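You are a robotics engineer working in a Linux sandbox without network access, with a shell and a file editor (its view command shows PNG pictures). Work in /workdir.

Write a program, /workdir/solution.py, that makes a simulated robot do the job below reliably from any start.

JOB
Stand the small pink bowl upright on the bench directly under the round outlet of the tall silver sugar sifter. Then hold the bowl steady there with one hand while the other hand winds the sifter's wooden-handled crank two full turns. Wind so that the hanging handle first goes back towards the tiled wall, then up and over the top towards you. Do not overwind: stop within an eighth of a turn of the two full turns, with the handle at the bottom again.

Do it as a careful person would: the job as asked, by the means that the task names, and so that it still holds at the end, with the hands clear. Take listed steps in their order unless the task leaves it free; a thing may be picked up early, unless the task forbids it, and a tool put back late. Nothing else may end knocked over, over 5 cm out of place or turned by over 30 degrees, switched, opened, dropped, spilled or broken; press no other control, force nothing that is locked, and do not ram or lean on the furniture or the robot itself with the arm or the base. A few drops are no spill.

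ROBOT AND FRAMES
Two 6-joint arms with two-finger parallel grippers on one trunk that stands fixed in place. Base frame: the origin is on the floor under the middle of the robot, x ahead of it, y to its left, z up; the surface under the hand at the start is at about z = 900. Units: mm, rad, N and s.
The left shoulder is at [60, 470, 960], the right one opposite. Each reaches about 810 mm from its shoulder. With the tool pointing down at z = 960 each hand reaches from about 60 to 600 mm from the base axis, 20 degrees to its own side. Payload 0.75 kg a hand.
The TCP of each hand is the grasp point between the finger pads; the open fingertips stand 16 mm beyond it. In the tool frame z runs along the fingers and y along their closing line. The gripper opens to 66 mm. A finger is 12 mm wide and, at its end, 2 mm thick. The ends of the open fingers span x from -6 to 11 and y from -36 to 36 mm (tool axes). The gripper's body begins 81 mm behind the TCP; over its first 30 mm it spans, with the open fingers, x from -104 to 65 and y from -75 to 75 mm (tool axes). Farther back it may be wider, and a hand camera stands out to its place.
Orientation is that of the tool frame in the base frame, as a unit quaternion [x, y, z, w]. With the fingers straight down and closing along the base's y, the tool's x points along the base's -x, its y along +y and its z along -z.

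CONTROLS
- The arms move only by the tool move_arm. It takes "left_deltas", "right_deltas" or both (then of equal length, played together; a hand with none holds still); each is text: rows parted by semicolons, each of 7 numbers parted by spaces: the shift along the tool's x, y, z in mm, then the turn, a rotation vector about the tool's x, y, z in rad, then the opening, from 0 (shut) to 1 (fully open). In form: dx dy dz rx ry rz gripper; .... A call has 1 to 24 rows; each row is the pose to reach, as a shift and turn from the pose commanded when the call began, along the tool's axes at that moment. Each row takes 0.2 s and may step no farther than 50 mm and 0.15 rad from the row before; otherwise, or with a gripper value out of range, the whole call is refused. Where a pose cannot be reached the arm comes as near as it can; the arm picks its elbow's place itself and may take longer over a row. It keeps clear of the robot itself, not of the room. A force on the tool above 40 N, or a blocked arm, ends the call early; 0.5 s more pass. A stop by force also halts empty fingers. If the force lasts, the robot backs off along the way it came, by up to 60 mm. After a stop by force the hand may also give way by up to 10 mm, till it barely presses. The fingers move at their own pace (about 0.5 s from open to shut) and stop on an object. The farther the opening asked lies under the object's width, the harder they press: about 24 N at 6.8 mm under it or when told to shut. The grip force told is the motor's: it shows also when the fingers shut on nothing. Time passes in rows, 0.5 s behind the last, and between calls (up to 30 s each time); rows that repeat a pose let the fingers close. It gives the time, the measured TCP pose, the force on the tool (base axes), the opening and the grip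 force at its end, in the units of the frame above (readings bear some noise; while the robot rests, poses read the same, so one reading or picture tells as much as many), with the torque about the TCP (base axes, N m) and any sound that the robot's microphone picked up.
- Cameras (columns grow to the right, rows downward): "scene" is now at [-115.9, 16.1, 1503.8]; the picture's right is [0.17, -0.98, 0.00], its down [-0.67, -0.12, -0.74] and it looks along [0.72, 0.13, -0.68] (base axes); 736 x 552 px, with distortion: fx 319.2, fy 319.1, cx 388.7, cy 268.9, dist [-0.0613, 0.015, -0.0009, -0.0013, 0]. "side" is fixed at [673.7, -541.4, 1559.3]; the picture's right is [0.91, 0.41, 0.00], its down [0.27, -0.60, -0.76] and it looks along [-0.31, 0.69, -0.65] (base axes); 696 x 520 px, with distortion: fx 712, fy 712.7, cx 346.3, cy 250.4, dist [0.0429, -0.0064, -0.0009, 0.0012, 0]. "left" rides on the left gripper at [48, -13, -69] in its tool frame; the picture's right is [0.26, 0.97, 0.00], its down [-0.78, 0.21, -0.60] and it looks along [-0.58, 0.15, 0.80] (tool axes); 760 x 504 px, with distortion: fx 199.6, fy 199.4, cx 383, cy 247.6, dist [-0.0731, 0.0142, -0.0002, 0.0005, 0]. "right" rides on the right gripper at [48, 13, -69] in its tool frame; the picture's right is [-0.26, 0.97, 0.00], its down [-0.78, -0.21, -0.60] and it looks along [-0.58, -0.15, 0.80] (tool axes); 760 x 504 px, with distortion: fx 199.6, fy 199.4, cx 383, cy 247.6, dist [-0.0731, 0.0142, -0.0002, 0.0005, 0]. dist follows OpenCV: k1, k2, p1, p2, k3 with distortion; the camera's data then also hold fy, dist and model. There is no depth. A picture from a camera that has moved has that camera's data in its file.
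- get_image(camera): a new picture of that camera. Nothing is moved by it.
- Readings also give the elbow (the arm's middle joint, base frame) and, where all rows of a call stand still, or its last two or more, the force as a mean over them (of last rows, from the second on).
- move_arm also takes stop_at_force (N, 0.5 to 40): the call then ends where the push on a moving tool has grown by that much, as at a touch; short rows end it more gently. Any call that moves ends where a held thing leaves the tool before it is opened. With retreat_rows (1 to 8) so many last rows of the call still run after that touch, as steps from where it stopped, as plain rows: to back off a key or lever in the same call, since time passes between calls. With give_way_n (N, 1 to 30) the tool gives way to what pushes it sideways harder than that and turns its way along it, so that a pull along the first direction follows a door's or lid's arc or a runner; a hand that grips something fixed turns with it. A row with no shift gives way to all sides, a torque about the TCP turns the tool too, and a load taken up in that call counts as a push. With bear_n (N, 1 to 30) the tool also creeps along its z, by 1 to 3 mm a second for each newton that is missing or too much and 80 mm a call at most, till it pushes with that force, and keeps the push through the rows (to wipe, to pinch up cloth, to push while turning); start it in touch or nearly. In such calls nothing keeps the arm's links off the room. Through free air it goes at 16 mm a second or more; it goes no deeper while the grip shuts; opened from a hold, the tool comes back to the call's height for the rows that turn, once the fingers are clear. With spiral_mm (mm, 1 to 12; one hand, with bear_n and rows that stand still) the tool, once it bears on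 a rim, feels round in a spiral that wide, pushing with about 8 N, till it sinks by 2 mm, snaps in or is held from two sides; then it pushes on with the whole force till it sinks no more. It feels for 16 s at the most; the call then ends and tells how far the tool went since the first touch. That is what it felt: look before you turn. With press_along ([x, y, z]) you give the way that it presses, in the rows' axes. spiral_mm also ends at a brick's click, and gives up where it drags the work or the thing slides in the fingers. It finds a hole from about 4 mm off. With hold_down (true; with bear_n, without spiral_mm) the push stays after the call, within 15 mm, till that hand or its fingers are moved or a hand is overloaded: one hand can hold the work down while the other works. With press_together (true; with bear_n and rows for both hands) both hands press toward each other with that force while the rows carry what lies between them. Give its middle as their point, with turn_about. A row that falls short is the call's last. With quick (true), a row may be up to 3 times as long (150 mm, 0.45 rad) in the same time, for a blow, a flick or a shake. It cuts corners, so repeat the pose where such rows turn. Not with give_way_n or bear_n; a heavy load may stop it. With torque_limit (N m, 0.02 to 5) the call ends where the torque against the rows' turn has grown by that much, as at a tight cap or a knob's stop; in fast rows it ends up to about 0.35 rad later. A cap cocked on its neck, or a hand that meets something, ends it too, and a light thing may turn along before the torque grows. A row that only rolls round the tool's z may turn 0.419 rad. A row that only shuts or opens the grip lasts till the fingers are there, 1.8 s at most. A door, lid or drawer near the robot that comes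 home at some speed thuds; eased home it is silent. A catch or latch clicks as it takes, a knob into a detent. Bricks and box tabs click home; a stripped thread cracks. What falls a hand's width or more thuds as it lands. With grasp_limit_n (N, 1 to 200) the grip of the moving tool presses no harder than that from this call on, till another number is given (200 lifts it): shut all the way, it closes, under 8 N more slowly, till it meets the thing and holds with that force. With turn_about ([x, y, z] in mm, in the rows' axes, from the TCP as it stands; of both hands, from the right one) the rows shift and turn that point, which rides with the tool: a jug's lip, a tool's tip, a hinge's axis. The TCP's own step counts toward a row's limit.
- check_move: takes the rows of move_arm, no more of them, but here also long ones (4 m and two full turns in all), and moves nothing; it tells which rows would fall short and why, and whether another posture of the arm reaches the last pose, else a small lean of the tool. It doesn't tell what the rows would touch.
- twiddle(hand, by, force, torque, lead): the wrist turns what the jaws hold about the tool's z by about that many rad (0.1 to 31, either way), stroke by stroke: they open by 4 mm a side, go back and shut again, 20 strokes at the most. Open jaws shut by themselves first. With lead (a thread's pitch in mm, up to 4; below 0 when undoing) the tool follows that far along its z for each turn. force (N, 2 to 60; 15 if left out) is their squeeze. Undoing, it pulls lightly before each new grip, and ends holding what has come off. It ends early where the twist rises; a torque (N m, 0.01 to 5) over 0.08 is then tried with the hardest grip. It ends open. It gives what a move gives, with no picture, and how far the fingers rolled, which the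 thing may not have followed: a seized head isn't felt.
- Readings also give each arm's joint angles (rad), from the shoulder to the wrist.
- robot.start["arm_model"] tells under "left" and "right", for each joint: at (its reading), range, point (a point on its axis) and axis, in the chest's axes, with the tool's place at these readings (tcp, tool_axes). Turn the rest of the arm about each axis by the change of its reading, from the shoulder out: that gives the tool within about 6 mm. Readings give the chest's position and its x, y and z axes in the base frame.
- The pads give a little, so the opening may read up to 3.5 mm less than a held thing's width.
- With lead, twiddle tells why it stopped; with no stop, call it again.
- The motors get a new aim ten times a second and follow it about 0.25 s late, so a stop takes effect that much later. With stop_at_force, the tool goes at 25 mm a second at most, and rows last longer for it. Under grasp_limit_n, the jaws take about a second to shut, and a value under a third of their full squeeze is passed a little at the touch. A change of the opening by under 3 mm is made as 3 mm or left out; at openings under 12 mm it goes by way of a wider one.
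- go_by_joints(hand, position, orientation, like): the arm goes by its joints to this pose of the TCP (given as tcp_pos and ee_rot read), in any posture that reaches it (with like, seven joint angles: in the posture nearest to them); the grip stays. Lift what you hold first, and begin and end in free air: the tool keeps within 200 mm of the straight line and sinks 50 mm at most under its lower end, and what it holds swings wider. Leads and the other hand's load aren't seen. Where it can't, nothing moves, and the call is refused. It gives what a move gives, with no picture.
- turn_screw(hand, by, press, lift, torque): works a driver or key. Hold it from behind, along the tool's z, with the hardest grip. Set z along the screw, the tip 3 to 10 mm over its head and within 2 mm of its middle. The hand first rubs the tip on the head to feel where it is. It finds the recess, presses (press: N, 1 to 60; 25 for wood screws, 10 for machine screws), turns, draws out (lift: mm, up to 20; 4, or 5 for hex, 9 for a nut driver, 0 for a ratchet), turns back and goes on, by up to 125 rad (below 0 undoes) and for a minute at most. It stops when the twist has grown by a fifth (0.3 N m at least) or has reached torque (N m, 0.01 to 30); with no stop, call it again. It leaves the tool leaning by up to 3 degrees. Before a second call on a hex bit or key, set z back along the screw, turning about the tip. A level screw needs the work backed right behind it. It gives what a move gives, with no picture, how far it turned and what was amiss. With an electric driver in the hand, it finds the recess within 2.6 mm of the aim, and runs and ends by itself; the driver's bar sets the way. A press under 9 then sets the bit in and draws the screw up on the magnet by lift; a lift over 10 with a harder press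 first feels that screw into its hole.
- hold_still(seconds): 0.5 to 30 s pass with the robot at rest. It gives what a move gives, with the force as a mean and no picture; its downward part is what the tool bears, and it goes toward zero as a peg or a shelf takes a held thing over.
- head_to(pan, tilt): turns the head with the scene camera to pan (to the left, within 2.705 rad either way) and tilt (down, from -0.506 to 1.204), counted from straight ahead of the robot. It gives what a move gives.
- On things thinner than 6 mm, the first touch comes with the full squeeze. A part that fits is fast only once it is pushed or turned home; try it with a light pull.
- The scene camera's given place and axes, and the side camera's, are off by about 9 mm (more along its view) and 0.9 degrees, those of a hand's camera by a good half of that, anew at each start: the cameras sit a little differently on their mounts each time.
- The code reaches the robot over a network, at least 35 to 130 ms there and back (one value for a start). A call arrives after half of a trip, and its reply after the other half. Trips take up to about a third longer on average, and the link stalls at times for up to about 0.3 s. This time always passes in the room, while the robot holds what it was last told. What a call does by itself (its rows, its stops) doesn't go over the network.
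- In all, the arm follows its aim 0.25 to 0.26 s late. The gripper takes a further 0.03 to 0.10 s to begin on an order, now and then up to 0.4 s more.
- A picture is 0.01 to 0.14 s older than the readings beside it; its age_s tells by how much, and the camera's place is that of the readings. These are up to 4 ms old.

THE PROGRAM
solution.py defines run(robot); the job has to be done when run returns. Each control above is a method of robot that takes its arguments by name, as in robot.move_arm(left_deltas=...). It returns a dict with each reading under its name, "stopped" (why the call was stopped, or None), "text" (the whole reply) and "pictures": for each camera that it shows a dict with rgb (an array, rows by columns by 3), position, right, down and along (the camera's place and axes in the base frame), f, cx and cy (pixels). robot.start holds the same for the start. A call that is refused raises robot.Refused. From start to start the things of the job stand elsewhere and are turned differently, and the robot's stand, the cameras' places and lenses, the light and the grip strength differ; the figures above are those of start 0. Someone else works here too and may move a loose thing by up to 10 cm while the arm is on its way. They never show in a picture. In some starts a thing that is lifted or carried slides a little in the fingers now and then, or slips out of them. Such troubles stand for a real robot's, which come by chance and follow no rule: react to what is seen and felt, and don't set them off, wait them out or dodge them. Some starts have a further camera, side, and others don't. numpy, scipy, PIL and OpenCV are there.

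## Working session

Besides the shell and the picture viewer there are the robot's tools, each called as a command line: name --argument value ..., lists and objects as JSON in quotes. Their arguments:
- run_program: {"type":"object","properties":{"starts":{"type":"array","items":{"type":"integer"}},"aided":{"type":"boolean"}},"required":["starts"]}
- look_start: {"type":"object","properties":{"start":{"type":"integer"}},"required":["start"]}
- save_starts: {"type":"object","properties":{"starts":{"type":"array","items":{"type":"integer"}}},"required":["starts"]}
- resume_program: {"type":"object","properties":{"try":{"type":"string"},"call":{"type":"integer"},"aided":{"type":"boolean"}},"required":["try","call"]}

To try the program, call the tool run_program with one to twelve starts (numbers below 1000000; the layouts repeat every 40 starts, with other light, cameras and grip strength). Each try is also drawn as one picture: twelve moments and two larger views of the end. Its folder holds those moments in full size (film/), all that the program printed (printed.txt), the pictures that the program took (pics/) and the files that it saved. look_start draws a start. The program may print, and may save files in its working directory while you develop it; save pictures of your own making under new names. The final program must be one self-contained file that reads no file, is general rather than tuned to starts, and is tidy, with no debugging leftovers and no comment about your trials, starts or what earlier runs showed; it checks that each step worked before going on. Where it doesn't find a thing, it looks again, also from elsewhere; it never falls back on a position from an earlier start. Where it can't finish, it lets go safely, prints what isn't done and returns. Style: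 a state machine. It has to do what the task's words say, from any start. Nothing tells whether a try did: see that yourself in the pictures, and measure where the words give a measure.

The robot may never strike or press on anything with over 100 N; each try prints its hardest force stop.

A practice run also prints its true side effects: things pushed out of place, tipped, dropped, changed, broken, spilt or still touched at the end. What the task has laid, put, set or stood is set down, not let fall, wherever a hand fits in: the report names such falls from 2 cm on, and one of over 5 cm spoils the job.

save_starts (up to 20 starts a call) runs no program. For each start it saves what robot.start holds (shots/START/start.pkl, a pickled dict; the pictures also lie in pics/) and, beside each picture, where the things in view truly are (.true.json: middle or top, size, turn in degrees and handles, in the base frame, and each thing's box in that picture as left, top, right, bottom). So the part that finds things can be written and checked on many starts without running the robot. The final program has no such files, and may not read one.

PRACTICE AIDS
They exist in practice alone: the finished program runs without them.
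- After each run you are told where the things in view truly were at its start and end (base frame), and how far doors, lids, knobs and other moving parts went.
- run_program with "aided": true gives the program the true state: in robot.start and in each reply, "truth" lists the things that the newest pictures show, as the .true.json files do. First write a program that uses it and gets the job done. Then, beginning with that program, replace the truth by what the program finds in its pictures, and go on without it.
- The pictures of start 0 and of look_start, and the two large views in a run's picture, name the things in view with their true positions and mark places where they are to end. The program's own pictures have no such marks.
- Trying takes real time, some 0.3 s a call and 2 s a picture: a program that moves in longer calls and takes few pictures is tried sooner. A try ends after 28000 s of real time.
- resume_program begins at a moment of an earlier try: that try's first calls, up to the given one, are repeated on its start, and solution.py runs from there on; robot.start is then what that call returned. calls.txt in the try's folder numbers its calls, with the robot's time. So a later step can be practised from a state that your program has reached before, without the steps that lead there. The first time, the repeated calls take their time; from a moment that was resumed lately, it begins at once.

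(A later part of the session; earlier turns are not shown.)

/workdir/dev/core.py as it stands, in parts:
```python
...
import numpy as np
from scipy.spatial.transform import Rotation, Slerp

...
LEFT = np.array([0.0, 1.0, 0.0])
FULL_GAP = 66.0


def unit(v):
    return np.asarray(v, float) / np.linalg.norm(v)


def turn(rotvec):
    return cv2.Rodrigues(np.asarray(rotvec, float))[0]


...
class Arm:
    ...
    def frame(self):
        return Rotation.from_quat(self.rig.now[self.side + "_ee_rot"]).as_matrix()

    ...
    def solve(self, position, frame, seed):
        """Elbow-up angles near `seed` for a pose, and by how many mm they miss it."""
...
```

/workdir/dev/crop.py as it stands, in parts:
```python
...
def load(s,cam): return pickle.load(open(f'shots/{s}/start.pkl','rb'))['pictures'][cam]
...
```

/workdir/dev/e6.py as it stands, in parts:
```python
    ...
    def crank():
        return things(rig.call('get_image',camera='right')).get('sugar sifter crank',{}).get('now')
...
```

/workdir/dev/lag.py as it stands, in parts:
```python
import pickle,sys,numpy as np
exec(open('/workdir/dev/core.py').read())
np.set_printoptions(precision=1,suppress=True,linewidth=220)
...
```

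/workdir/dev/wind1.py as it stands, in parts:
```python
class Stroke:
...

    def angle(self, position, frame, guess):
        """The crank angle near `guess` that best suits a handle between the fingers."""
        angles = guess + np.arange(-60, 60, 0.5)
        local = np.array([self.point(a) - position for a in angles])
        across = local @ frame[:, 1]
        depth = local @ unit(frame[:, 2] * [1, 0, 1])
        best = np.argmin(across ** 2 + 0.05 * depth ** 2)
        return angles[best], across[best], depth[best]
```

View /tmp/a.png

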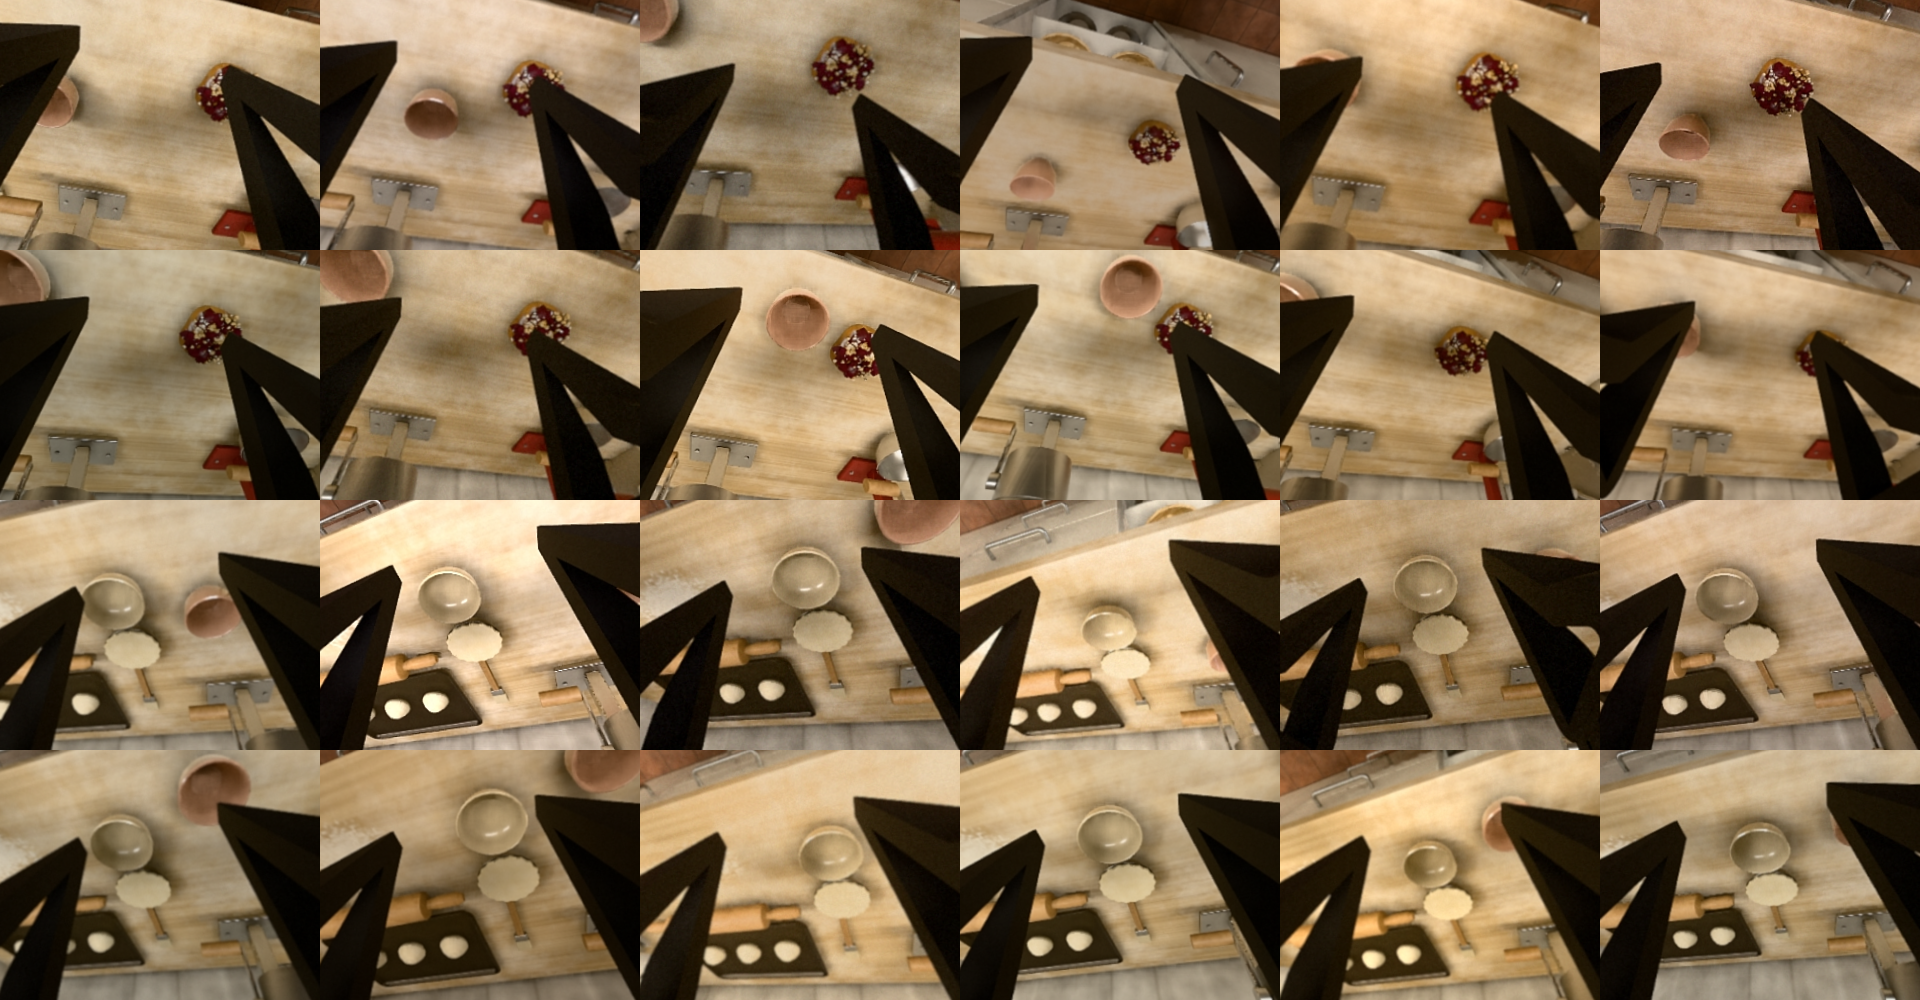

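```bash
cd /workdir; cat > dev/see.py <<'EOF'


class View:
    """A picture, freed of its distortion, with maps of its edges by direction."""

    WAYS = 12

    def __init__(self, picture):
        rgb, self.focal = picture["rgb"], picture["f"]
        self.position = np.array(picture["position"], float)
        self.axes = Rotation.from_matrix(
            np.array([picture[k] for k in ("right", "down", "along")]).T).as_matrix()
        lens = np.array([[self.focal, 0, picture["cx"]],
                         [0, picture.get("fy", self.focal), picture["cy"]], [0, 0, 1]])
        self.size = np.array(rgb.shape[1::-1]) + 60
        ideal = np.array([[self.focal, 0, self.size[0] / 2], [0, self.focal, self.size[1] / 2], [0, 0, 1]])
        maps = cv2.initUndistortRectifyMap(lens, np.array(picture.get("dist", [0.0] * 5)), None, ideal,
                                           tuple(int(n) for n in self.size), cv2.CV_32FC1)
        self.rgb = cv2.remap(rgb.astype(np.float32), *maps, cv2.INTER_LINEAR, borderMode=cv2.BORDER_REPLICATE)
        self.seen = cv2.remap(np.ones(rgb.shape[:2], np.uint8), *maps, cv2.INTER_NEAREST) > 0
        self.seen[[0, -1]] = self.seen[:, [0, -1]] = False
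        self.white = np.percentile(self.rgb[self.seen].mean(1), 85)
        self.log = cv2.GaussianBlur(np.log(self.rgb + 0.12 * self.white), (0, 0), 0.9)
        self.dark = cv2.GaussianBlur(self.rgb.max(2), (0, 0), 1.5) < 0.25 * self.white

    def project(self, points):
        local = (points - self.position) @ self.axes
        return local[..., :2] / np.maximum(local[..., 2:], 5) * self.focal + self.size / 2

    def ray(self, pixel):
        return self.axes @ unit([*((pixel - self.size / 2) / self.focal), 1])

    def lookup(self, image, pixels):
        u, v = np.clip(np.rint(pixels), 0, self.size - 1).astype(int).T
        return image[v, u]

    def edges(self, hidden=None):
        """For each direction of a normal, how clearly an edge lies at each pixel (0 to 1)."""
        gx, gy = (cv2.Sobel(self.log, -1, *order, scale=0.125) for order in ((1, 0), (0, 1)))
        xx, xy, yy = (gx * gx).sum(2), (gx * gy).sum(2), (gy * gy).sum(2)
        floor = 0.02 ** 2 + 0.8 * cv2.GaussianBlur(xx + yy, (0, 0), 2.5)
        unknown = ~self.seen if hidden is None else ~self.seen | hidden
        layers = []
        for a in np.arange(self.WAYS) * np.pi / self.WAYS:
            c, s = np.float32([np.cos(a), np.sin(a)])
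            across = c * c * xx + 2 * c * s * xy + s * s * yy
            layer = np.maximum(across - 5 * (xx + yy - across), 0) / (0.5 * (xx + yy) + floor)
            layers.append(np.where(unknown, np.float32(0.15), np.minimum(layer, 1)))
        return layers


def fit(view, layers, outline, place, count, blurs=(4, 3, 2, 1.5, 1, 0.7, 0.5, 0.5), tries=6000):
    """Fit a model's edges to a picture by drawing its parameters ever more narrowly.

    The `count` parameters are in units of their expected spread. outline(x) gives the edges in
    sight, as short pieces, and place(pieces, x) puts these where the parameters x say.
    Returns the best parameters and the mean clearness of the edges there.
    """
    random = np.random.default_rng(0)
    best, spread, kept = np.zeros(count), 1.3 * np.eye(count), np.zeros((1, count))
    for blur in blurs:
        pieces = outline(best)
        ends = view.project(place(pieces, best))
        pixels, way = ends.mean(1), ends[:, 1] - ends[:, 0]
        layer = np.rint(np.arctan2(way[:, 0], -way[:, 1]) / np.pi * view.WAYS).astype(int) % view.WAYS
        slopes = np.stack([view.project(place(pieces, best + 0.1 * step)).mean(1) - pixels
                           for step in np.eye(count)]).astype(np.float32) * 10
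        maps = np.stack([cv2.GaussianBlur(m, (0, 0), blur) for m in layers])
        drawn = kept[random.integers(len(kept), size=tries)] + random.normal(size=(tries, count)) @ spread
        drawn[:len(kept)] = kept
        shift = (drawn - best).astype(np.float32)
        u, v = (np.clip(shift @ slopes[..., k] + np.float32(pixels[:, k] + 0.5), 0, view.size[k] - 1)
                .astype(np.int32) for k in (0, 1))
        clearness = maps[layer, v, u].mean(1)
        order = np.argsort(0.004 / (1 + 0.4 * blur) * (drawn ** 2).sum(1) - clearness)
        kept, best = drawn[order[:40]], drawn[order[0]]
        spread = 0.55 * np.linalg.cholesky(np.cov(kept.T) + 1e-6 * np.eye(count)).T
    return kept[:10].mean(0), float(clearness[order[0]])


def chain(corners, step):
    """A line through corners, cut into short pieces."""
    points = [p for a, b in zip(corners[:-1], corners[1:])
              for p in np.linspace(a, b, int(np.linalg.norm(np.subtract(b, a)) / step) + 2)[:-1]]
    points = np.array(points + [corners[-1]], float)
    return np.stack([points[:-1], points[1:]], 1)
EOF
cat > dev/vis.py <<'EOF'
import sys,pickle,json,glob,time
for f in ('core','see'): exec(open('/workdir/dev/%s.py'%f).read())
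np.set_printoptions(precision=1,suppress=True,linewidth=220)
def start(s): return pickle.load(open(f'/workdir/shots/{s}/start.pkl','rb'))
def truth(s):
    th={}
    for f in glob.glob(f'/workdir/shots/{s}/pics/*.true.json'):
        for t in json.load(open(f))['things']: th[t['name']]=t
    return th
def draw(view,sets,box=None,z=1.5,text=''):
    im=np.clip(view.rgb[:,:,::-1]*(200/view.white),0,255).astype(np.uint8)
    im=cv2.resize(im,None,fx=z,fy=z,interpolation=cv2.INTER_CUBIC)
    for pts,c in zip(sets,[(0,255,0),(255,255,0),(255,0,255),(0,255,255)]):
        for u,v in (view.project(pts.mean(1))+0.5)*z-0.5: cv2.circle(im,(int(round(u)),int(round(v))),1,c,-1)
    if box is not None:
        u,v,w,h=box; im=cv2.getRectSubPix(im,(int(w*z),int(h*z)),(float(u*z),float(v*z)))
    cv2.putText(im,text,(4,14),0,0.45,(0,255,255),1)
    return im
def sheet(ims,n,out='/tmp/a.png'):
    ims=list(ims)
    while len(ims)%n: ims.append(ims[0]*0)
    cv2.imwrite(out,np.vstack([np.hstack(ims[i:i+n]) for i in range(0,len(ims),n)]))
EOF
cat > /tmp/f1.py <<'EOF'
exec(open('/workdir/dev/vis.py').read())
from scipy.ndimage import map_coordinates
V=[]
for s in range(40):
    st=start(s)
    for side in('left','right'):
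        v=View(st['pictures'][side]); R=Rotation.from_quat(st[side+'_ee_rot']).as_matrix()
        v.position=R.T@(v.position-st[side+'_tcp_pos']); v.axes=R.T@v.axes; v.g=v.log.mean(2); v.log=None; v.rgb=v.rgb.astype(np.float16)
        V.append(v)
P=np.array([[20,50,-14],[11,35,16],[-6,33,16],[-12,33,-24.]])
def pieces(P):
    out=[]
    for sg in(1,-1):
        Q=P*[1,sg,1]
        for a,b,n in((0,1,20),(1,2,6),(2,3,20)):
            f=np.linspace(0.06,0.94,n+1)[:,None]; pts=Q[a]*(1-f)+Q[b]*f; pc=np.stack([pts[:-1],pts[1:]],1)
            out.append(pc if sg>0 else pc[:,::-1])
    return np.vstack(out)
def place(pc,e): return pc@turn(e[3:]*0.006).T+e[:3]*4
def geom(v,P,e):
    uv=v.project(place(pieces(P),e)); t=uv[:,1]-uv[:,0]; t/=np.linalg.norm(t,axis=1)[:,None]
    return uv.mean(1),np.c_[t[:,1],-t[:,0]]
E=np.zeros((len(V),6))
def tips(v):
    return v
# coarse: dark on one side, light on the other
for i,v in enumerate(V):
    G=cv2.GaussianBlur(v.g,(0,0),2); best=-9
    uv,nr=geom(v,P,E[i]); J=np.stack([geom(v,P,np.eye(6)[k])[0]-uv for k in range(3)])
    X=np.random.default_rng(0).normal(size=(4000,3))*1.5; U=uv+np.einsum('mk,knd->mnd',X,J)
    f=lambda q:G[np.clip(q[...,1],0,563).astype(int),np.clip(q[...,0],0,819).astype(int)]
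    sc=(f(U+nr*3)-f(U-nr*3)).mean(1)
    if i==0: print(sc.min(),sc.max()); sg=1 if sc.max()>-sc.min() else -1
    E[i,:3]=X[(sg*sc).argmax()]
for it,L in enumerate([12,10,8,6,4,3,3,2,2,2]):
    n=12; H=np.zeros((n+6*len(V),)*2); g=np.zeros(len(H)); rr=[]
    for i,v in enumerate(V):
        uv,nr=geom(v,P,E[i]); d=np.arange(-L-0.5,L+0.6,0.25); q=uv[:,None]+d[None,:,None]*nr[:,None]
        pr=map_coordinates(np.exp(v.g/2),[q[...,1],q[...,0]],order=1); gr=sg*(pr[:,4:]-pr[:,:-4]); r=d[2:-2][gr.argmax(1)]
        w=np.clip(gr.max(1)/0.5,0,1)/(1+(r/(L/3))**2)**2*0.5; rr.append(np.median(abs(r)))
        J=np.zeros((len(uv),len(H)))
        for k in range(n): J[:,k]=((geom(v,P+np.eye(n)[k].reshape(4,3)*0.1,E[i])[0]-uv)*nr).sum(1)*10
        for k in range(6): J[:,n+6*i+k]=((geom(v,P,E[i]+np.eye(6)[k]*0.01)[0]-uv)*nr).sum(1)*100
        H+=J.T@(J*w[:,None]); g+=J.T@(w*r)
    pw=np.r_[np.full(n,0.2),np.ones(6*len(V))]; pw[[2,11]]=1e6; pw[[5,8]]=1e6; pw[[7,10]]=1e6
    H+=np.diag(pw); g[n:]-=E.ravel(); dx=np.linalg.solve(H,g); P=P+dx[:n].reshape(4,3); E+=dx[n:].reshape(-1,6)
    print(np.median(rr),np.max(rr),P.ravel())
for k in(0,1): print(E[k::2].mean(0)*[4,4,4,.34,.34,.34],E[k::2].std(0)*[4,4,4,.34,.34,.34])
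print((E[:24,:3]*4).T)
pickle.dump((P,E),open('/workdir/dev/fingers.pkl','wb'))
ims=[]
for i in (0,1,2,3,4,5,6,7):
    v=V[i]; v.rgb=v.rgb.astype(np.float32); ims.append(draw(v,[place(pieces(P),E[i])],(420,300,320,240),1.5))
sheet(ims,4)
EOF
python /tmp/f1.py
```

```text
-0.5980469 0.10728486
2.8125 5.5 [ 19.1  45.8 -14.   12.3  35.5  16.   -4.6  33.   16.  -11.1  33.  -24. ]
1.0 2.875 [ 19.   45.1 -14.   12.   35.1  16.   -3.5  33.   16.  -10.1  33.  -24. ]
0.5 1.625 [ 18.5  44.8 -14.   11.6  34.5  16.   -2.7  33.   16.   -9.3  33.  -24. ]
0.5 1.625 [ 18.   44.6 -14.   11.3  34.   16.   -2.1  33.   16.   -8.7  33.  -24. ]
0.5 1.375 [ 17.6  44.7 -14.   11.   33.4  16.   -1.5  33.   16.   -8.3  33.  -24. ]
0.375 1.25 [ 17.3  44.6 -14.   10.9  32.8  16.   -1.   33.   16.   -8.   33.  -24. ]
0.25 1.25 [ 17.2  44.3 -14.   10.8  32.6  16.   -0.7  33.   16.   -7.9  33.  -24. ]
0.25 1.0 [ 17.   44.6 -14.   10.7  32.6  16.   -0.4  33.   16.   -7.9  33.  -24. ]
0.25 1.0 [ 16.9  44.7 -14.   10.6  32.6  16.   -0.2  33.   16.   -8.   33.  -24. ]
0.25 1.0 [ 16.9  44.8 -14.   10.6  32.6  16.   -0.   33.   16.   -8.   33.  -24. ]
[-0.8 -0.3  0.2 -0.  -0.  -0. ] [4.  2.7 3.7 0.1 0.  0.1]
[ 0.8 -0.4 -1.9  0.1  0.  -0. ] [3.7 2.8 4.  0.1 0.1 0.1]
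[[ 7.4  0.2  0.6  8.8 -8.8 -0.6  8.1  4.  -4.3 -2.6 -4.   3.4  1.  -1.  -2.7  2.9  5.2  0.5  3.   2.8 -0.9 -1.3 -5.4  6.5]
 [-1.5 -1.4 -2.4  0.5  4.5  1.7 -2.1 -2.4  0.1 -4.3 -5.5 -0.1  3.3 -0.1 -1.1 -1.3  6.9 -0.6 -2.2 -0.2 -3.8  0.5  3.6  3.2]
 [ 1.  -6.9 -0.3 -2.5  1.2 -1.8  5.  -2.8 -3.7  6.7 -1.3 -1.6 -2.5 -6.   2.7 -6.1  0.  -3.3  1.3 -5.2 -2.  -4.9  7.3 -6. ]]
```

View /tmp/a.png

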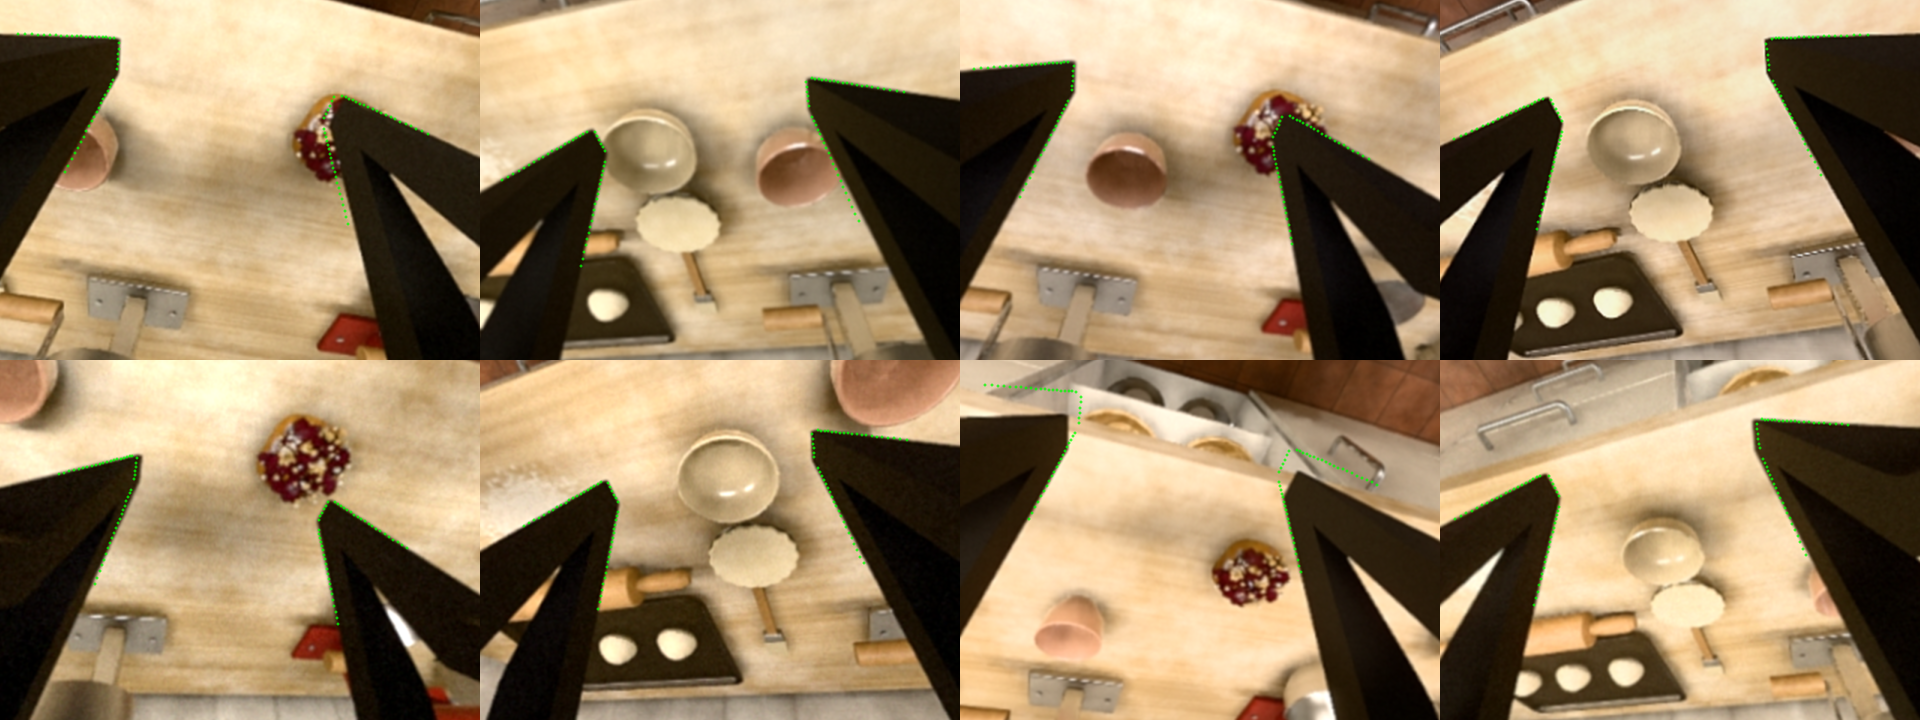

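```bash
cd /workdir; python - <<'EOF'
s=open('dev/see.py').read()
s=s.replace('def edges(self, hidden=None):','def edges(self, image, hidden=None):').replace('cv2.Sobel(self.log, -1','cv2.Sobel(image, -1')
s+='''

FINGER_EDGE = [[16.9, 11.8, -14.0], [10.6, 0.0, 16.0], [0.0, 0.0, 16.0], [-8.0, 0.0, -24.0]]


def camera_offset(view, position, frame, gap):
    """How far (tool axes) a hand's camera sits from its stated place, by where it sees the fingers."""
    edge = chain(FINGER_EDGE, 1.5) + [0, gap / 2, 0]
    pieces = np.vstack([edge, edge * [1, -1, 1]])
    shade = np.minimum(view.rgb.max(2, keepdims=True) / view.white, 0.5).repeat(3, 2)
    layers = view.edges(cv2.GaussianBlur(0.5 * shade, (0, 0), 0.9))
    x, clearness = fit(view, layers, lambda x: pieces, lambda p, x: position + (p - 4.5 * x) @ frame.T, 3,
                       blurs=(6, 4, 3, 2, 1.5, 1, 0.7, 0.5), tries=3000)
    return 4.5 * x, clearness
'''
open('dev/see.py','w').write(s)
s=open('/tmp/f1.py').read()
a=s.index('# coarse'); b=s.index('for it,L')
s=s[:a]+'''sg=-1; t=time.time(); C=[]
for i,v in enumerate(V):
    v.rgb=v.rgb.astype(np.float32); o,c=camera_offset(v,np.zeros(3),np.eye(3),66); E[i,:3]=-o/4; C.append(c); v.rgb=v.rgb.astype(np.float16)
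print(time.time()-t,np.array(C)*100); E0=E.copy()
'''+s[b:]
s=s.replace('[12,10,8,6,4,3,3,2,2,2]','[4,4,4,3,3,3,2,2,2,2]').replace('P=np.array([[20,50,-14],[11,35,16],[-6,33,16],[-12,33,-24.]])','P=np.array(FINGER_EDGE)+[0,33,0]')
s=s.replace("pickle.dump","print('diff',((E-E0)[:,:3]*4).mean(0),((E-E0)[:,:3]*4).std(0),abs((E-E0)[:,:3]*4).max(0)); pickle.dump")
open('/tmp/f1.py','w').write(s)
EOF
python /tmp/f1.py
```

```text
21.293002128601074 [77.2 78.2 74.1 81.5 75.6 82.5 82.2 73.1 69.8 75.7 83.  80.5 77.8 74.7 76.5 74.4 70.8 72.8 78.9 80.  80.9 74.9 71.  85.4 82.1 81.3 79.2 81.4 75.4 76.6 83.1 77.6 78.9 81.7 76.7 82.1 70.4 78.8 78.2 75.  82.3 79.8 80.4
 78.7 76.3 77.4 80.5 82.7 80.8 81.5 74.7 74.9 75.2 79.4 78.2 75.7 71.6 80.2 71.5 79.2 81.  77.2 80.7 85.9 72.8 81.3 77.3 81.8 75.4 71.9 70.1 73.6 75.4 78.3 84.1 78.1 82.8 82.  73.8 79.8]
0.75 1.25 [ 17.4  43.8 -14.   10.8  32.5  16.    0.1  33.   16.   -7.6  33.  -24. ]
0.25 0.5 [ 17.4  43.5 -14.   10.9  32.3  16.    0.   33.   16.   -7.6  33.  -24. ]
0.25 0.5 [ 17.4  43.5 -14.   10.9  32.2  16.   -0.1  33.   16.   -7.6  33.  -24. ]
0.25 0.5 [ 17.3  43.9 -14.   10.9  32.1  16.   -0.1  33.   16.   -7.6  33.  -24. ]
0.25 0.5 [ 17.3  44.  -14.   10.9  32.1  16.   -0.   33.   16.   -7.7  33.  -24. ]
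0.25 0.5 [ 17.2  44.1 -14.   10.8  32.2  16.   -0.   33.   16.   -7.7  33.  -24. ]
0.25 0.5 [ 17.   44.7 -14.   10.8  32.2  16.    0.1  33.   16.   -7.9  33.  -24. ]
0.25 0.5 [ 16.9  44.9 -14.   10.8  32.2  16.    0.1  33.   16.   -7.9  33.  -24. ]
0.25 0.5 [ 16.9  45.  -14.   10.7  32.3  16.    0.2  33.   16.   -8.   33.  -24. ]
0.25 0.5 [ 16.8  45.  -14.   10.7  32.4  16.    0.2  33.   16.   -8.   33.  -24. ]
[-0.9 -0.  -0.5 -0.1 -0.   0. ] [4.  2.8 4.2 0.1 0.  0.2]
[ 0.8 -0.5 -2.   0.1  0.  -0.1] [3.8 2.8 4.3 0.1 0.  0.2]
[[ 8.2  0.2  0.5  8.7 -8.8 -0.7  5.6  3.9 -4.4 -2.7 -5.7  3.2  0.8 -1.1 -3.   2.6  5.1  0.5  2.9  2.6 -1.  -1.4 -5.6  6.4]
 [-0.7 -1.3 -2.3  0.4  4.5  1.5 -2.2 -2.4  0.3 -4.3 -5.5 -0.3  3.5 -0.4 -0.9 -1.6  7.  -0.7 -2.1 -0.4 -3.6  0.5  3.6  3.1]
 [-1.8 -7.1 -0.  -2.1  1.2 -1.5 -6.1 -2.5 -3.3  7.  -9.7 -1.2 -2.  -5.5  3.6 -5.3  0.3 -3.3  1.4 -4.8 -1.8 -4.6  7.8 -5.8]]
diff [-0.3 -0.1  1.9] [0.1 0.3 0.4] [0.7 0.5 2.9]
```

View /tmp/a.png

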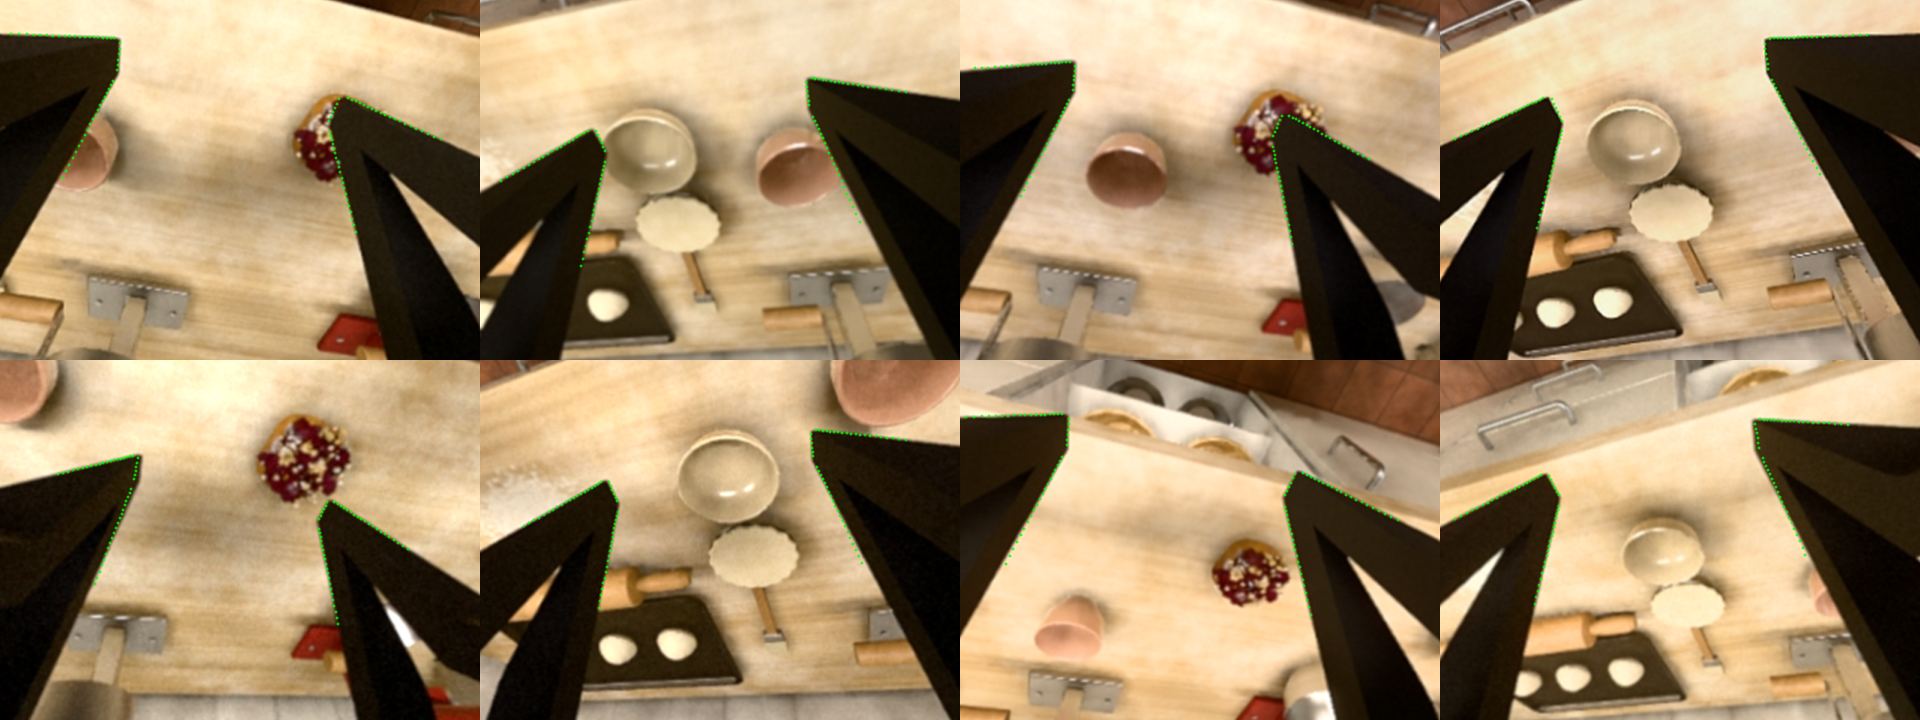

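```bash
cd /workdir; python - <<'EOF'
s=open('dev/see.py').read()
s=s.replace("[[16.9, 11.8, -14.0], [10.6, 0.0, 16.0], [0.0, 0.0, 16.0], [-8.0, 0.0, -24.0]]","[[16.9, 11.8, -16.0], [10.7, -0.4, 14.0], [0.0, 0.0, 14.0], [-8.0, 0.0, -26.0]]")
s+='''

class Solid:
    """A convex body: the edges that it shows to an eye, and the points that it hides."""

    def __init__(self, points, step=4.0):
        hull = ConvexHull(points)
        self.normals, self.offsets = hull.equations[:, :3], hull.equations[:, 3]
        pieces, faces = [], []
        for face, (corners, beside) in enumerate(zip(hull.simplices, hull.neighbors)):
            for k, other in enumerate(beside):
                if other > face and self.normals[face] @ self.normals[other] < 0.9999:
                    pieces.append(chain(points[np.delete(corners, k)], step))
                    faces += [(face, other)] * len(pieces[-1])
        self.pieces, self.faces = np.vstack(pieces), np.array(faces)
        self.sharp = (self.normals[self.faces[:, 0]] * self.normals[self.faces[:, 1]]).sum(1) < 0.5

    def edges(self, eye):
        facing = (self.normals @ eye + self.offsets > 0)[self.faces].sum(1)
        return self.pieces[(facing == 1) | (self.sharp & (facing == 2))]

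    def hides(self, eye, points):
        start, rate = self.normals @ eye + self.offsets + 0.3, (points - eye) @ self.normals.T + 1e-9
        enter = np.where(rate < 0, -start / rate, 0).max(1)
        leave = np.where(rate > 0, -start / rate, 1).min(1)
        return enter < np.minimum(leave, 1)


RING = np.array([[np.cos(a), np.sin(a)] for a in np.arange(48) * np.pi / 24])


def turned(*profile, step=4.0):
    """An upright round body from (radius, height) pairs."""
    return Solid(np.array([[*(r * p), z] for r, z in profile for p in RING]), step)


def peg(radius, y0, y1, z, step):
    return Solid(np.array([[radius * c, y, z + radius * s] for y in (y0, y1) for c, s in RING[::2]]), step)


def block(xs, ys, zs):
    return Solid(np.array([[x, y, z] for x in xs for y in ys for z in zs], float))


# The sifter about the spot on the bench under its outlet, the crank about its axle, the bowl about its foot.
AXLE = np.array([0.0, 0.0, 200.0])
CRANK_RADIUS = 85.0
SIFTER = [turned((49.4, 225), (62, 330)), turned((51.7, 166), (51.7, 225)),
          block((50, 144), (-16, 16), (187, 212)), block((112, 144), (-16, 16), (11, 187)),
          block((93.5, 198.6), (-78, 78), (0, 11))]
CRANK = [peg(11.8, -127, -64, -CRANK_RADIUS, 1.5), peg(10, -67.4, -52, 0, 3.0),
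         block((-7, 7), (-63, -57), (-CRANK_RADIUS, 0))]
BOWL_RADIUS, BOWL_HEIGHT = 41.1, 56.0
BOWL = [turned((24.6, 0), (33.0, 9), (37.7, 21.4), (BOWL_RADIUS, BOWL_HEIGHT - 1), step=2.0)]


def outline(view, bodies, poses):
    """The edges in sight of each body (a list of solids), in that body's own frame."""
    found = []
    for body, (axes, origin) in zip(bodies, poses):
        pieces = np.vstack([solid.edges((view.position - origin) @ axes) for solid in body])
        points = pieces.mean(1) @ axes.T + origin
        shown = view.lookup(view.seen, view.project(points))
        for other, (other_axes, other_origin) in zip(bodies, poses):
            for solid in other:
                shown &= ~solid.hides((view.position - other_origin) @ other_axes,
                                      (points - other_origin) @ other_axes)
        found.append(pieces[shown])
    return found


def placed(pieces, poses):
    return np.vstack([part @ axes.T + origin for part, (axes, origin) in zip(pieces, poses)])


def match(view, layers, bodies, poses, count, **options):
    """Fit bodies whose poses are poses(x) to a picture."""
    return fit(view, layers, lambda x: outline(view, bodies, poses(x)),
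               lambda pieces, x: placed(pieces, poses(x)), count, **options)


def sifter_poses(spot, angle, tilt=np.eye(3)):
    """Poses of the sifter and its crank."""
    return [(tilt, spot), (tilt @ turn(-LEFT * np.radians(angle)), spot + tilt @ AXLE)]


def bench_grid(xs, ys, step):
    return np.array([[x, y, BENCH] for x in np.arange(*xs, step) for y in np.arange(*ys, step)])


def search_sifter(view):
    """The spot under the outlet from a picture of the whole bench, and how clear the match is."""
    layers = view.edges(view.log, cv2.dilate(view.dark.astype(np.uint8), np.ones((3, 3))) > 0)
    maps = np.stack([cv2.GaussianBlur(m, (0, 0), 1.5) for m in layers])
    found = []
    for middle in bench_grid((520, 800), (-300, 350), 120.0):
        poses = sifter_poses(middle, 0)
        pieces = placed(outline(view, [SIFTER, CRANK], poses), poses)
        layer = view.directions(view.project(pieces))
        spots = bench_grid(middle[0] + [-60, 60], middle[1] + [-60, 60], 5.0) if 0 else bench_grid(
            (middle[0] - 60, middle[0] + 60), (middle[1] - 60, middle[1] + 60), 5.0)
        pixels = view.project(pieces.mean(1) + (spots - middle)[:, None])
        u, v = np.clip(np.rint(pixels), 0, view.size - 1).astype(int).transpose(2, 0, 1)
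        scores = maps[layer, v, u].mean(1)
        found.append((scores.max(), spots[scores.argmax()]))
    fits = []
    for _, spot in sorted(found, key=lambda f: -f[0])[:3]:
        def poses(x):
            return sifter_poses(spot + x[:3] * [10, 6, 8], 0, turn(x[3:] * 0.012))
        x, clearness = match(view, layers, [SIFTER, CRANK], poses, 6, blurs=(2, 1.5, 1, 0.7, 0.5), tries=2500)
        fits.append((clearness, poses(x)[0][1]))
    clearness, spot = max(fits, key=lambda f: f[0])
    return spot, clearness
'''
s=s.replace("spots = bench_grid(middle[0] + [-60, 60], middle[1] + [-60, 60], 5.0) if 0 else bench_grid(\n            (middle[0] - 60, middle[0] + 60), (middle[1] - 60, middle[1] + 60), 5.0)","spots = bench_grid((middle[0] - 60, middle[0] + 60), (middle[1] - 60, middle[1] + 60), 5.0)")
s=s.replace('''        pixels, way = ends.mean(1), ends[:, 1] - ends[:, 0]
        layer = np.rint(np.arctan2(way[:, 0], -way[:, 1]) / np.pi * view.WAYS).astype(int) % view.WAYS
''','''        pixels, layer = ends.mean(1), view.directions(ends)
''').replace('''    def edges(self, image''','''    def directions(self, ends):
        """Which map of edges goes with each piece of a line, given by the pixels of its ends."""
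        way = ends[:, 1] - ends[:, 0]
        return np.rint(np.arctan2(way[:, 0], -way[:, 1]) / np.pi * self.WAYS).astype(int) % self.WAYS

    def edges(self, image''')
open('dev/see.py','w').write(s)
s=open('dev/core.py').read()
s=s.replace("from scipy.spatial.transform import Rotation, Slerp","from scipy.spatial import ConvexHull\nfrom scipy.spatial.transform import Rotation").replace("FULL_GAP = 66.0","FULL_GAP = 66.0\nBENCH = 900.0")
open('dev/core.py','w').write(s)
EOF
cat > /tmp/f2.py <<'EOF'
exec(open('/workdir/dev/vis.py').read())
ims=[]; E=[]
for s in range(40):
    t=time.time(); v=View(start(s)['pictures']['scene']); S=np.array(truth(s)['sugar sifter stand']['top'])
    p,c=search_sifter(v); print(s,S,p-S,'%.2f'%c,'%.1fs'%(time.time()-t)); E.append(p-S)
    po=sifter_poses(p,0); u=v.project(S+[0,0,150])
    ims.append(draw(v,[placed(outline(v,[SIFTER,CRANK],po),po)],(*u,110,130),2.1,str(s)))
print(np.median(E,0),np.std(E,0)); sheet(ims,8)
EOF
python /tmp/f2.py
```

```text
0 [590.  20. 900.] [25.7 -1.5  2.3] 0.39 1.5s
1 [590.  20. 900.] [ 14.6 -26.1  -2.1] 0.37 1.3s
2 [590. 120. 900.] [5.1 6.5 0.7] 0.40 1.3s
3 [690.  70. 900.] [ -0.7 -14.6   5.6] 0.38 1.5s
4 [590. 120. 900.] [-9.4 20.6 -3. ] 0.41 1.4s
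5 [590.  20. 900.] [16.3  6.  14.7] 0.43 1.5s
6 [590.  20. 900.] [ 4.8 15.2 -4.7] 0.35 1.2s
7 [590.  20. 900.] [ 9.  10.3  9. ] 0.33 1.4s
8 [640. 120. 900.] [-32.8  -5.3  -5.9] 0.40 1.4s
9 [590.  70. 900.] [-0.8 18.5 -4.2] 0.35 1.4s
10 [640.  20. 900.] [-2.5  3.5  2.5] 0.48 1.3s
11 [640.  70. 900.] [2.1 3.3 1.2] 0.36 1.3s
12 [690. 120. 900.] [-11.9  11.9 -12.2] 0.40 1.4s
13 [640. 120. 900.] [21.7 -4.7  7.8] 0.41 1.4s
14 [590.  20. 900.] [-8.1 -6.3 -7.2] 0.38 1.4s
15 [590.  20. 900.] [ 6.4 16.3 -7.4] 0.37 1.4s
16 [590. 120. 900.] [-10.9   0.6   6.1] 0.44 1.6s
17 [640.  70. 900.] [19.5  9.2 10.8] 0.40 1.6s
18 [640.  70. 900.] [ 7.7 -1.4  5.2] 0.46 1.5s
19 [640.  70. 900.] [-13.3  -7.7  -2. ] 0.38 1.5s
20 [690.  70. 900.] [  5.7 -11.1  -0.8] 0.45 1.5s
21 [590.  70. 900.] [-8.1  3.6 -3.7] 0.46 1.5s
22 [640.  70. 900.] [17.4 -1.7 -6.1] 0.41 1.5s
23 [690.  70. 900.] [-9.  -3.2 -2.8] 0.44 1.4s
24 [690. 120. 900.] [-15.2   0.6  -3.3] 0.45 1.3s
25 [590.  20. 900.] [17.8  0.2 -2.3] 0.39 1.4s
26 [640. 120. 900.] [ 1.4  7.7 -2.4] 0.40 1.4s
27 [640. 120. 900.] [6.7 3.6 4.8] 0.41 1.3s
28 [590.  70. 900.] [ 0.2 10.6 12. ] 0.38 1.4s
29 [590.  20. 900.] [ 8.3 -2.5  2.4] 0.39 1.5s
30 [640.  70. 900.] [ 9.5 -7.  -6.4] 0.45 1.4s
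31 [ 640. -130.  900.] [  5.6 -11.9   6.4] 0.42 1.4s
32 [640. 120. 900.] [-2.4 12.5  5. ] 0.44 1.4s
33 [690.  70. 900.] [-14.4   8.4 -11.2] 0.38 1.4s
34 [640.  20. 900.] [  6.3  14.5 -10.2] 0.42 1.4s
35 [640.  70. 900.] [18.6  2.6 10.5] 0.40 1.3s
36 [640.  20. 900.] [-8.6 -2.8  2.5] 0.46 1.4s
37 [690. 120. 900.] [ 2.1 19.9 12.6] 0.43 1.4s
38 [640.  70. 900.] [-52.  -23.4  -1.2] 0.28 1.4s
39 [590. 120. 900.] [-27.3   0.3  -1.9] 0.41 1.4s
[ 2.1  1.6 -1. ] [15.2 10.6  6.7]
```

View /tmp/a.png

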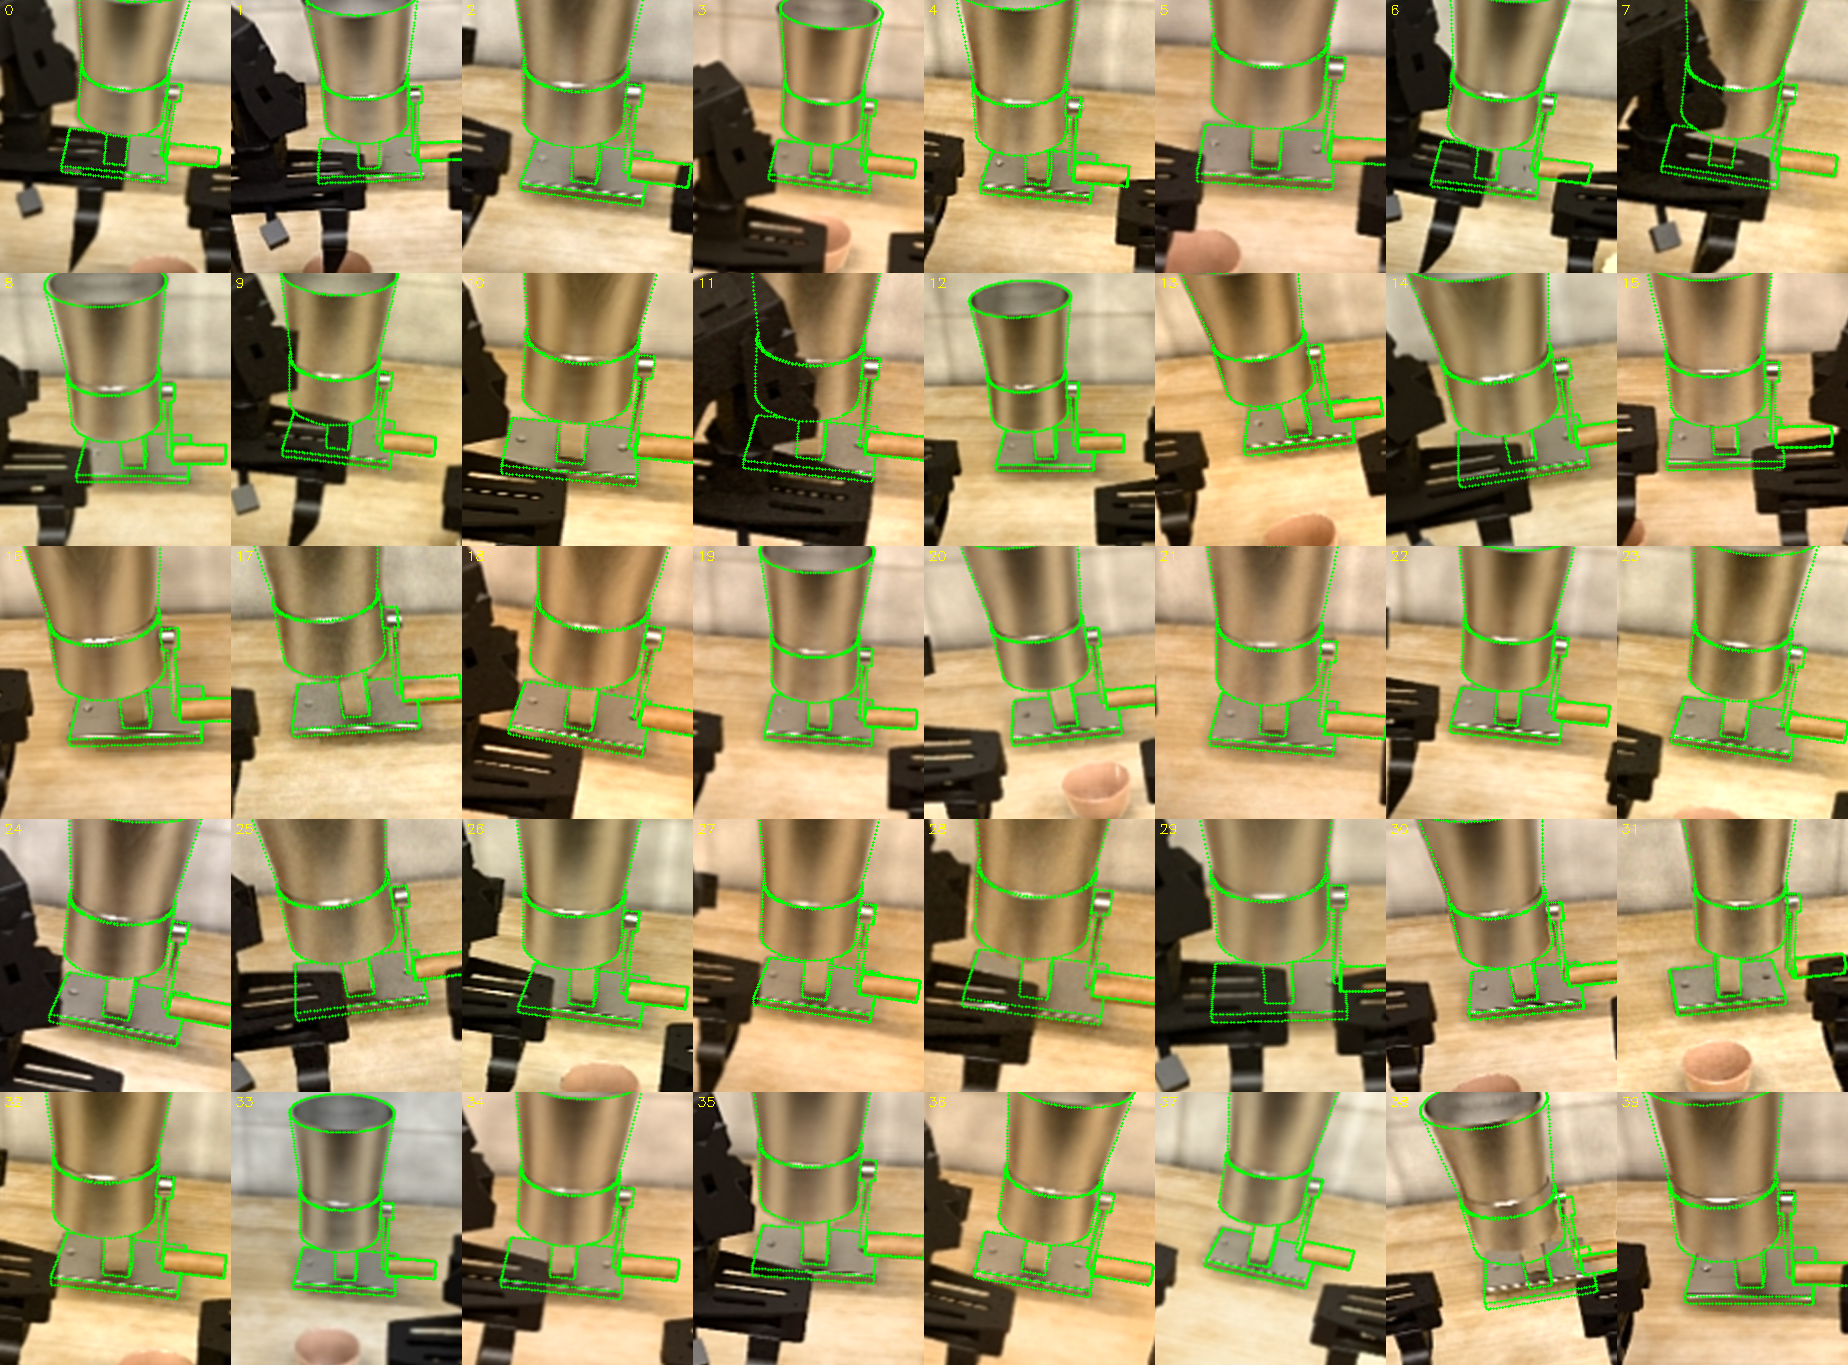

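```bash
cd /workdir; cat > /tmp/f3.py <<'EOF'
exec(open('/workdir/dev/vis.py').read())
np.set_printoptions(precision=2)
ims=[]
for s in range(0,40,2):
  for cam in ('scene','left'):
    v=View(start(s)['pictures'][cam]); T=truth(s); B=np.array(T['small bowl']['centre'])
    L=np.log(cv2.GaussianBlur(v.rgb,(0,0),1.2)+2)
    g=bench_grid((330,700),(-300,400),10.); px=v.project(g); ok=v.lookup(v.seen&~v.dark,px); b=np.median(v.lookup(L,px)[ok],0)
    d=L-b; p=d[...,0]-2*d[...,1]+d[...,2]; r=d[...,0]-d[...,1]
    im=np.dstack([np.clip(128+400*p,0,255),np.clip(128+200*r,0,255),np.clip(200+100*d[...,1],0,255)])[...,::-1].astype(np.uint8)
    im=np.clip(255*p/0.6,0,255).astype(np.uint8); im=cv2.applyColorMap(im,cv2.COLORMAP_JET); im[v.dark]=0
    u=v.project(B); cv2.circle(im,(int(u[0]),int(u[1])),3,(255,255,255),1)
    ims.append(cv2.getRectSubPix(im,(230,200),(float(u[0]),float(u[1]))))
sheet(ims,8)
EOF
python /tmp/f3.py
```

```text
(no output)
```

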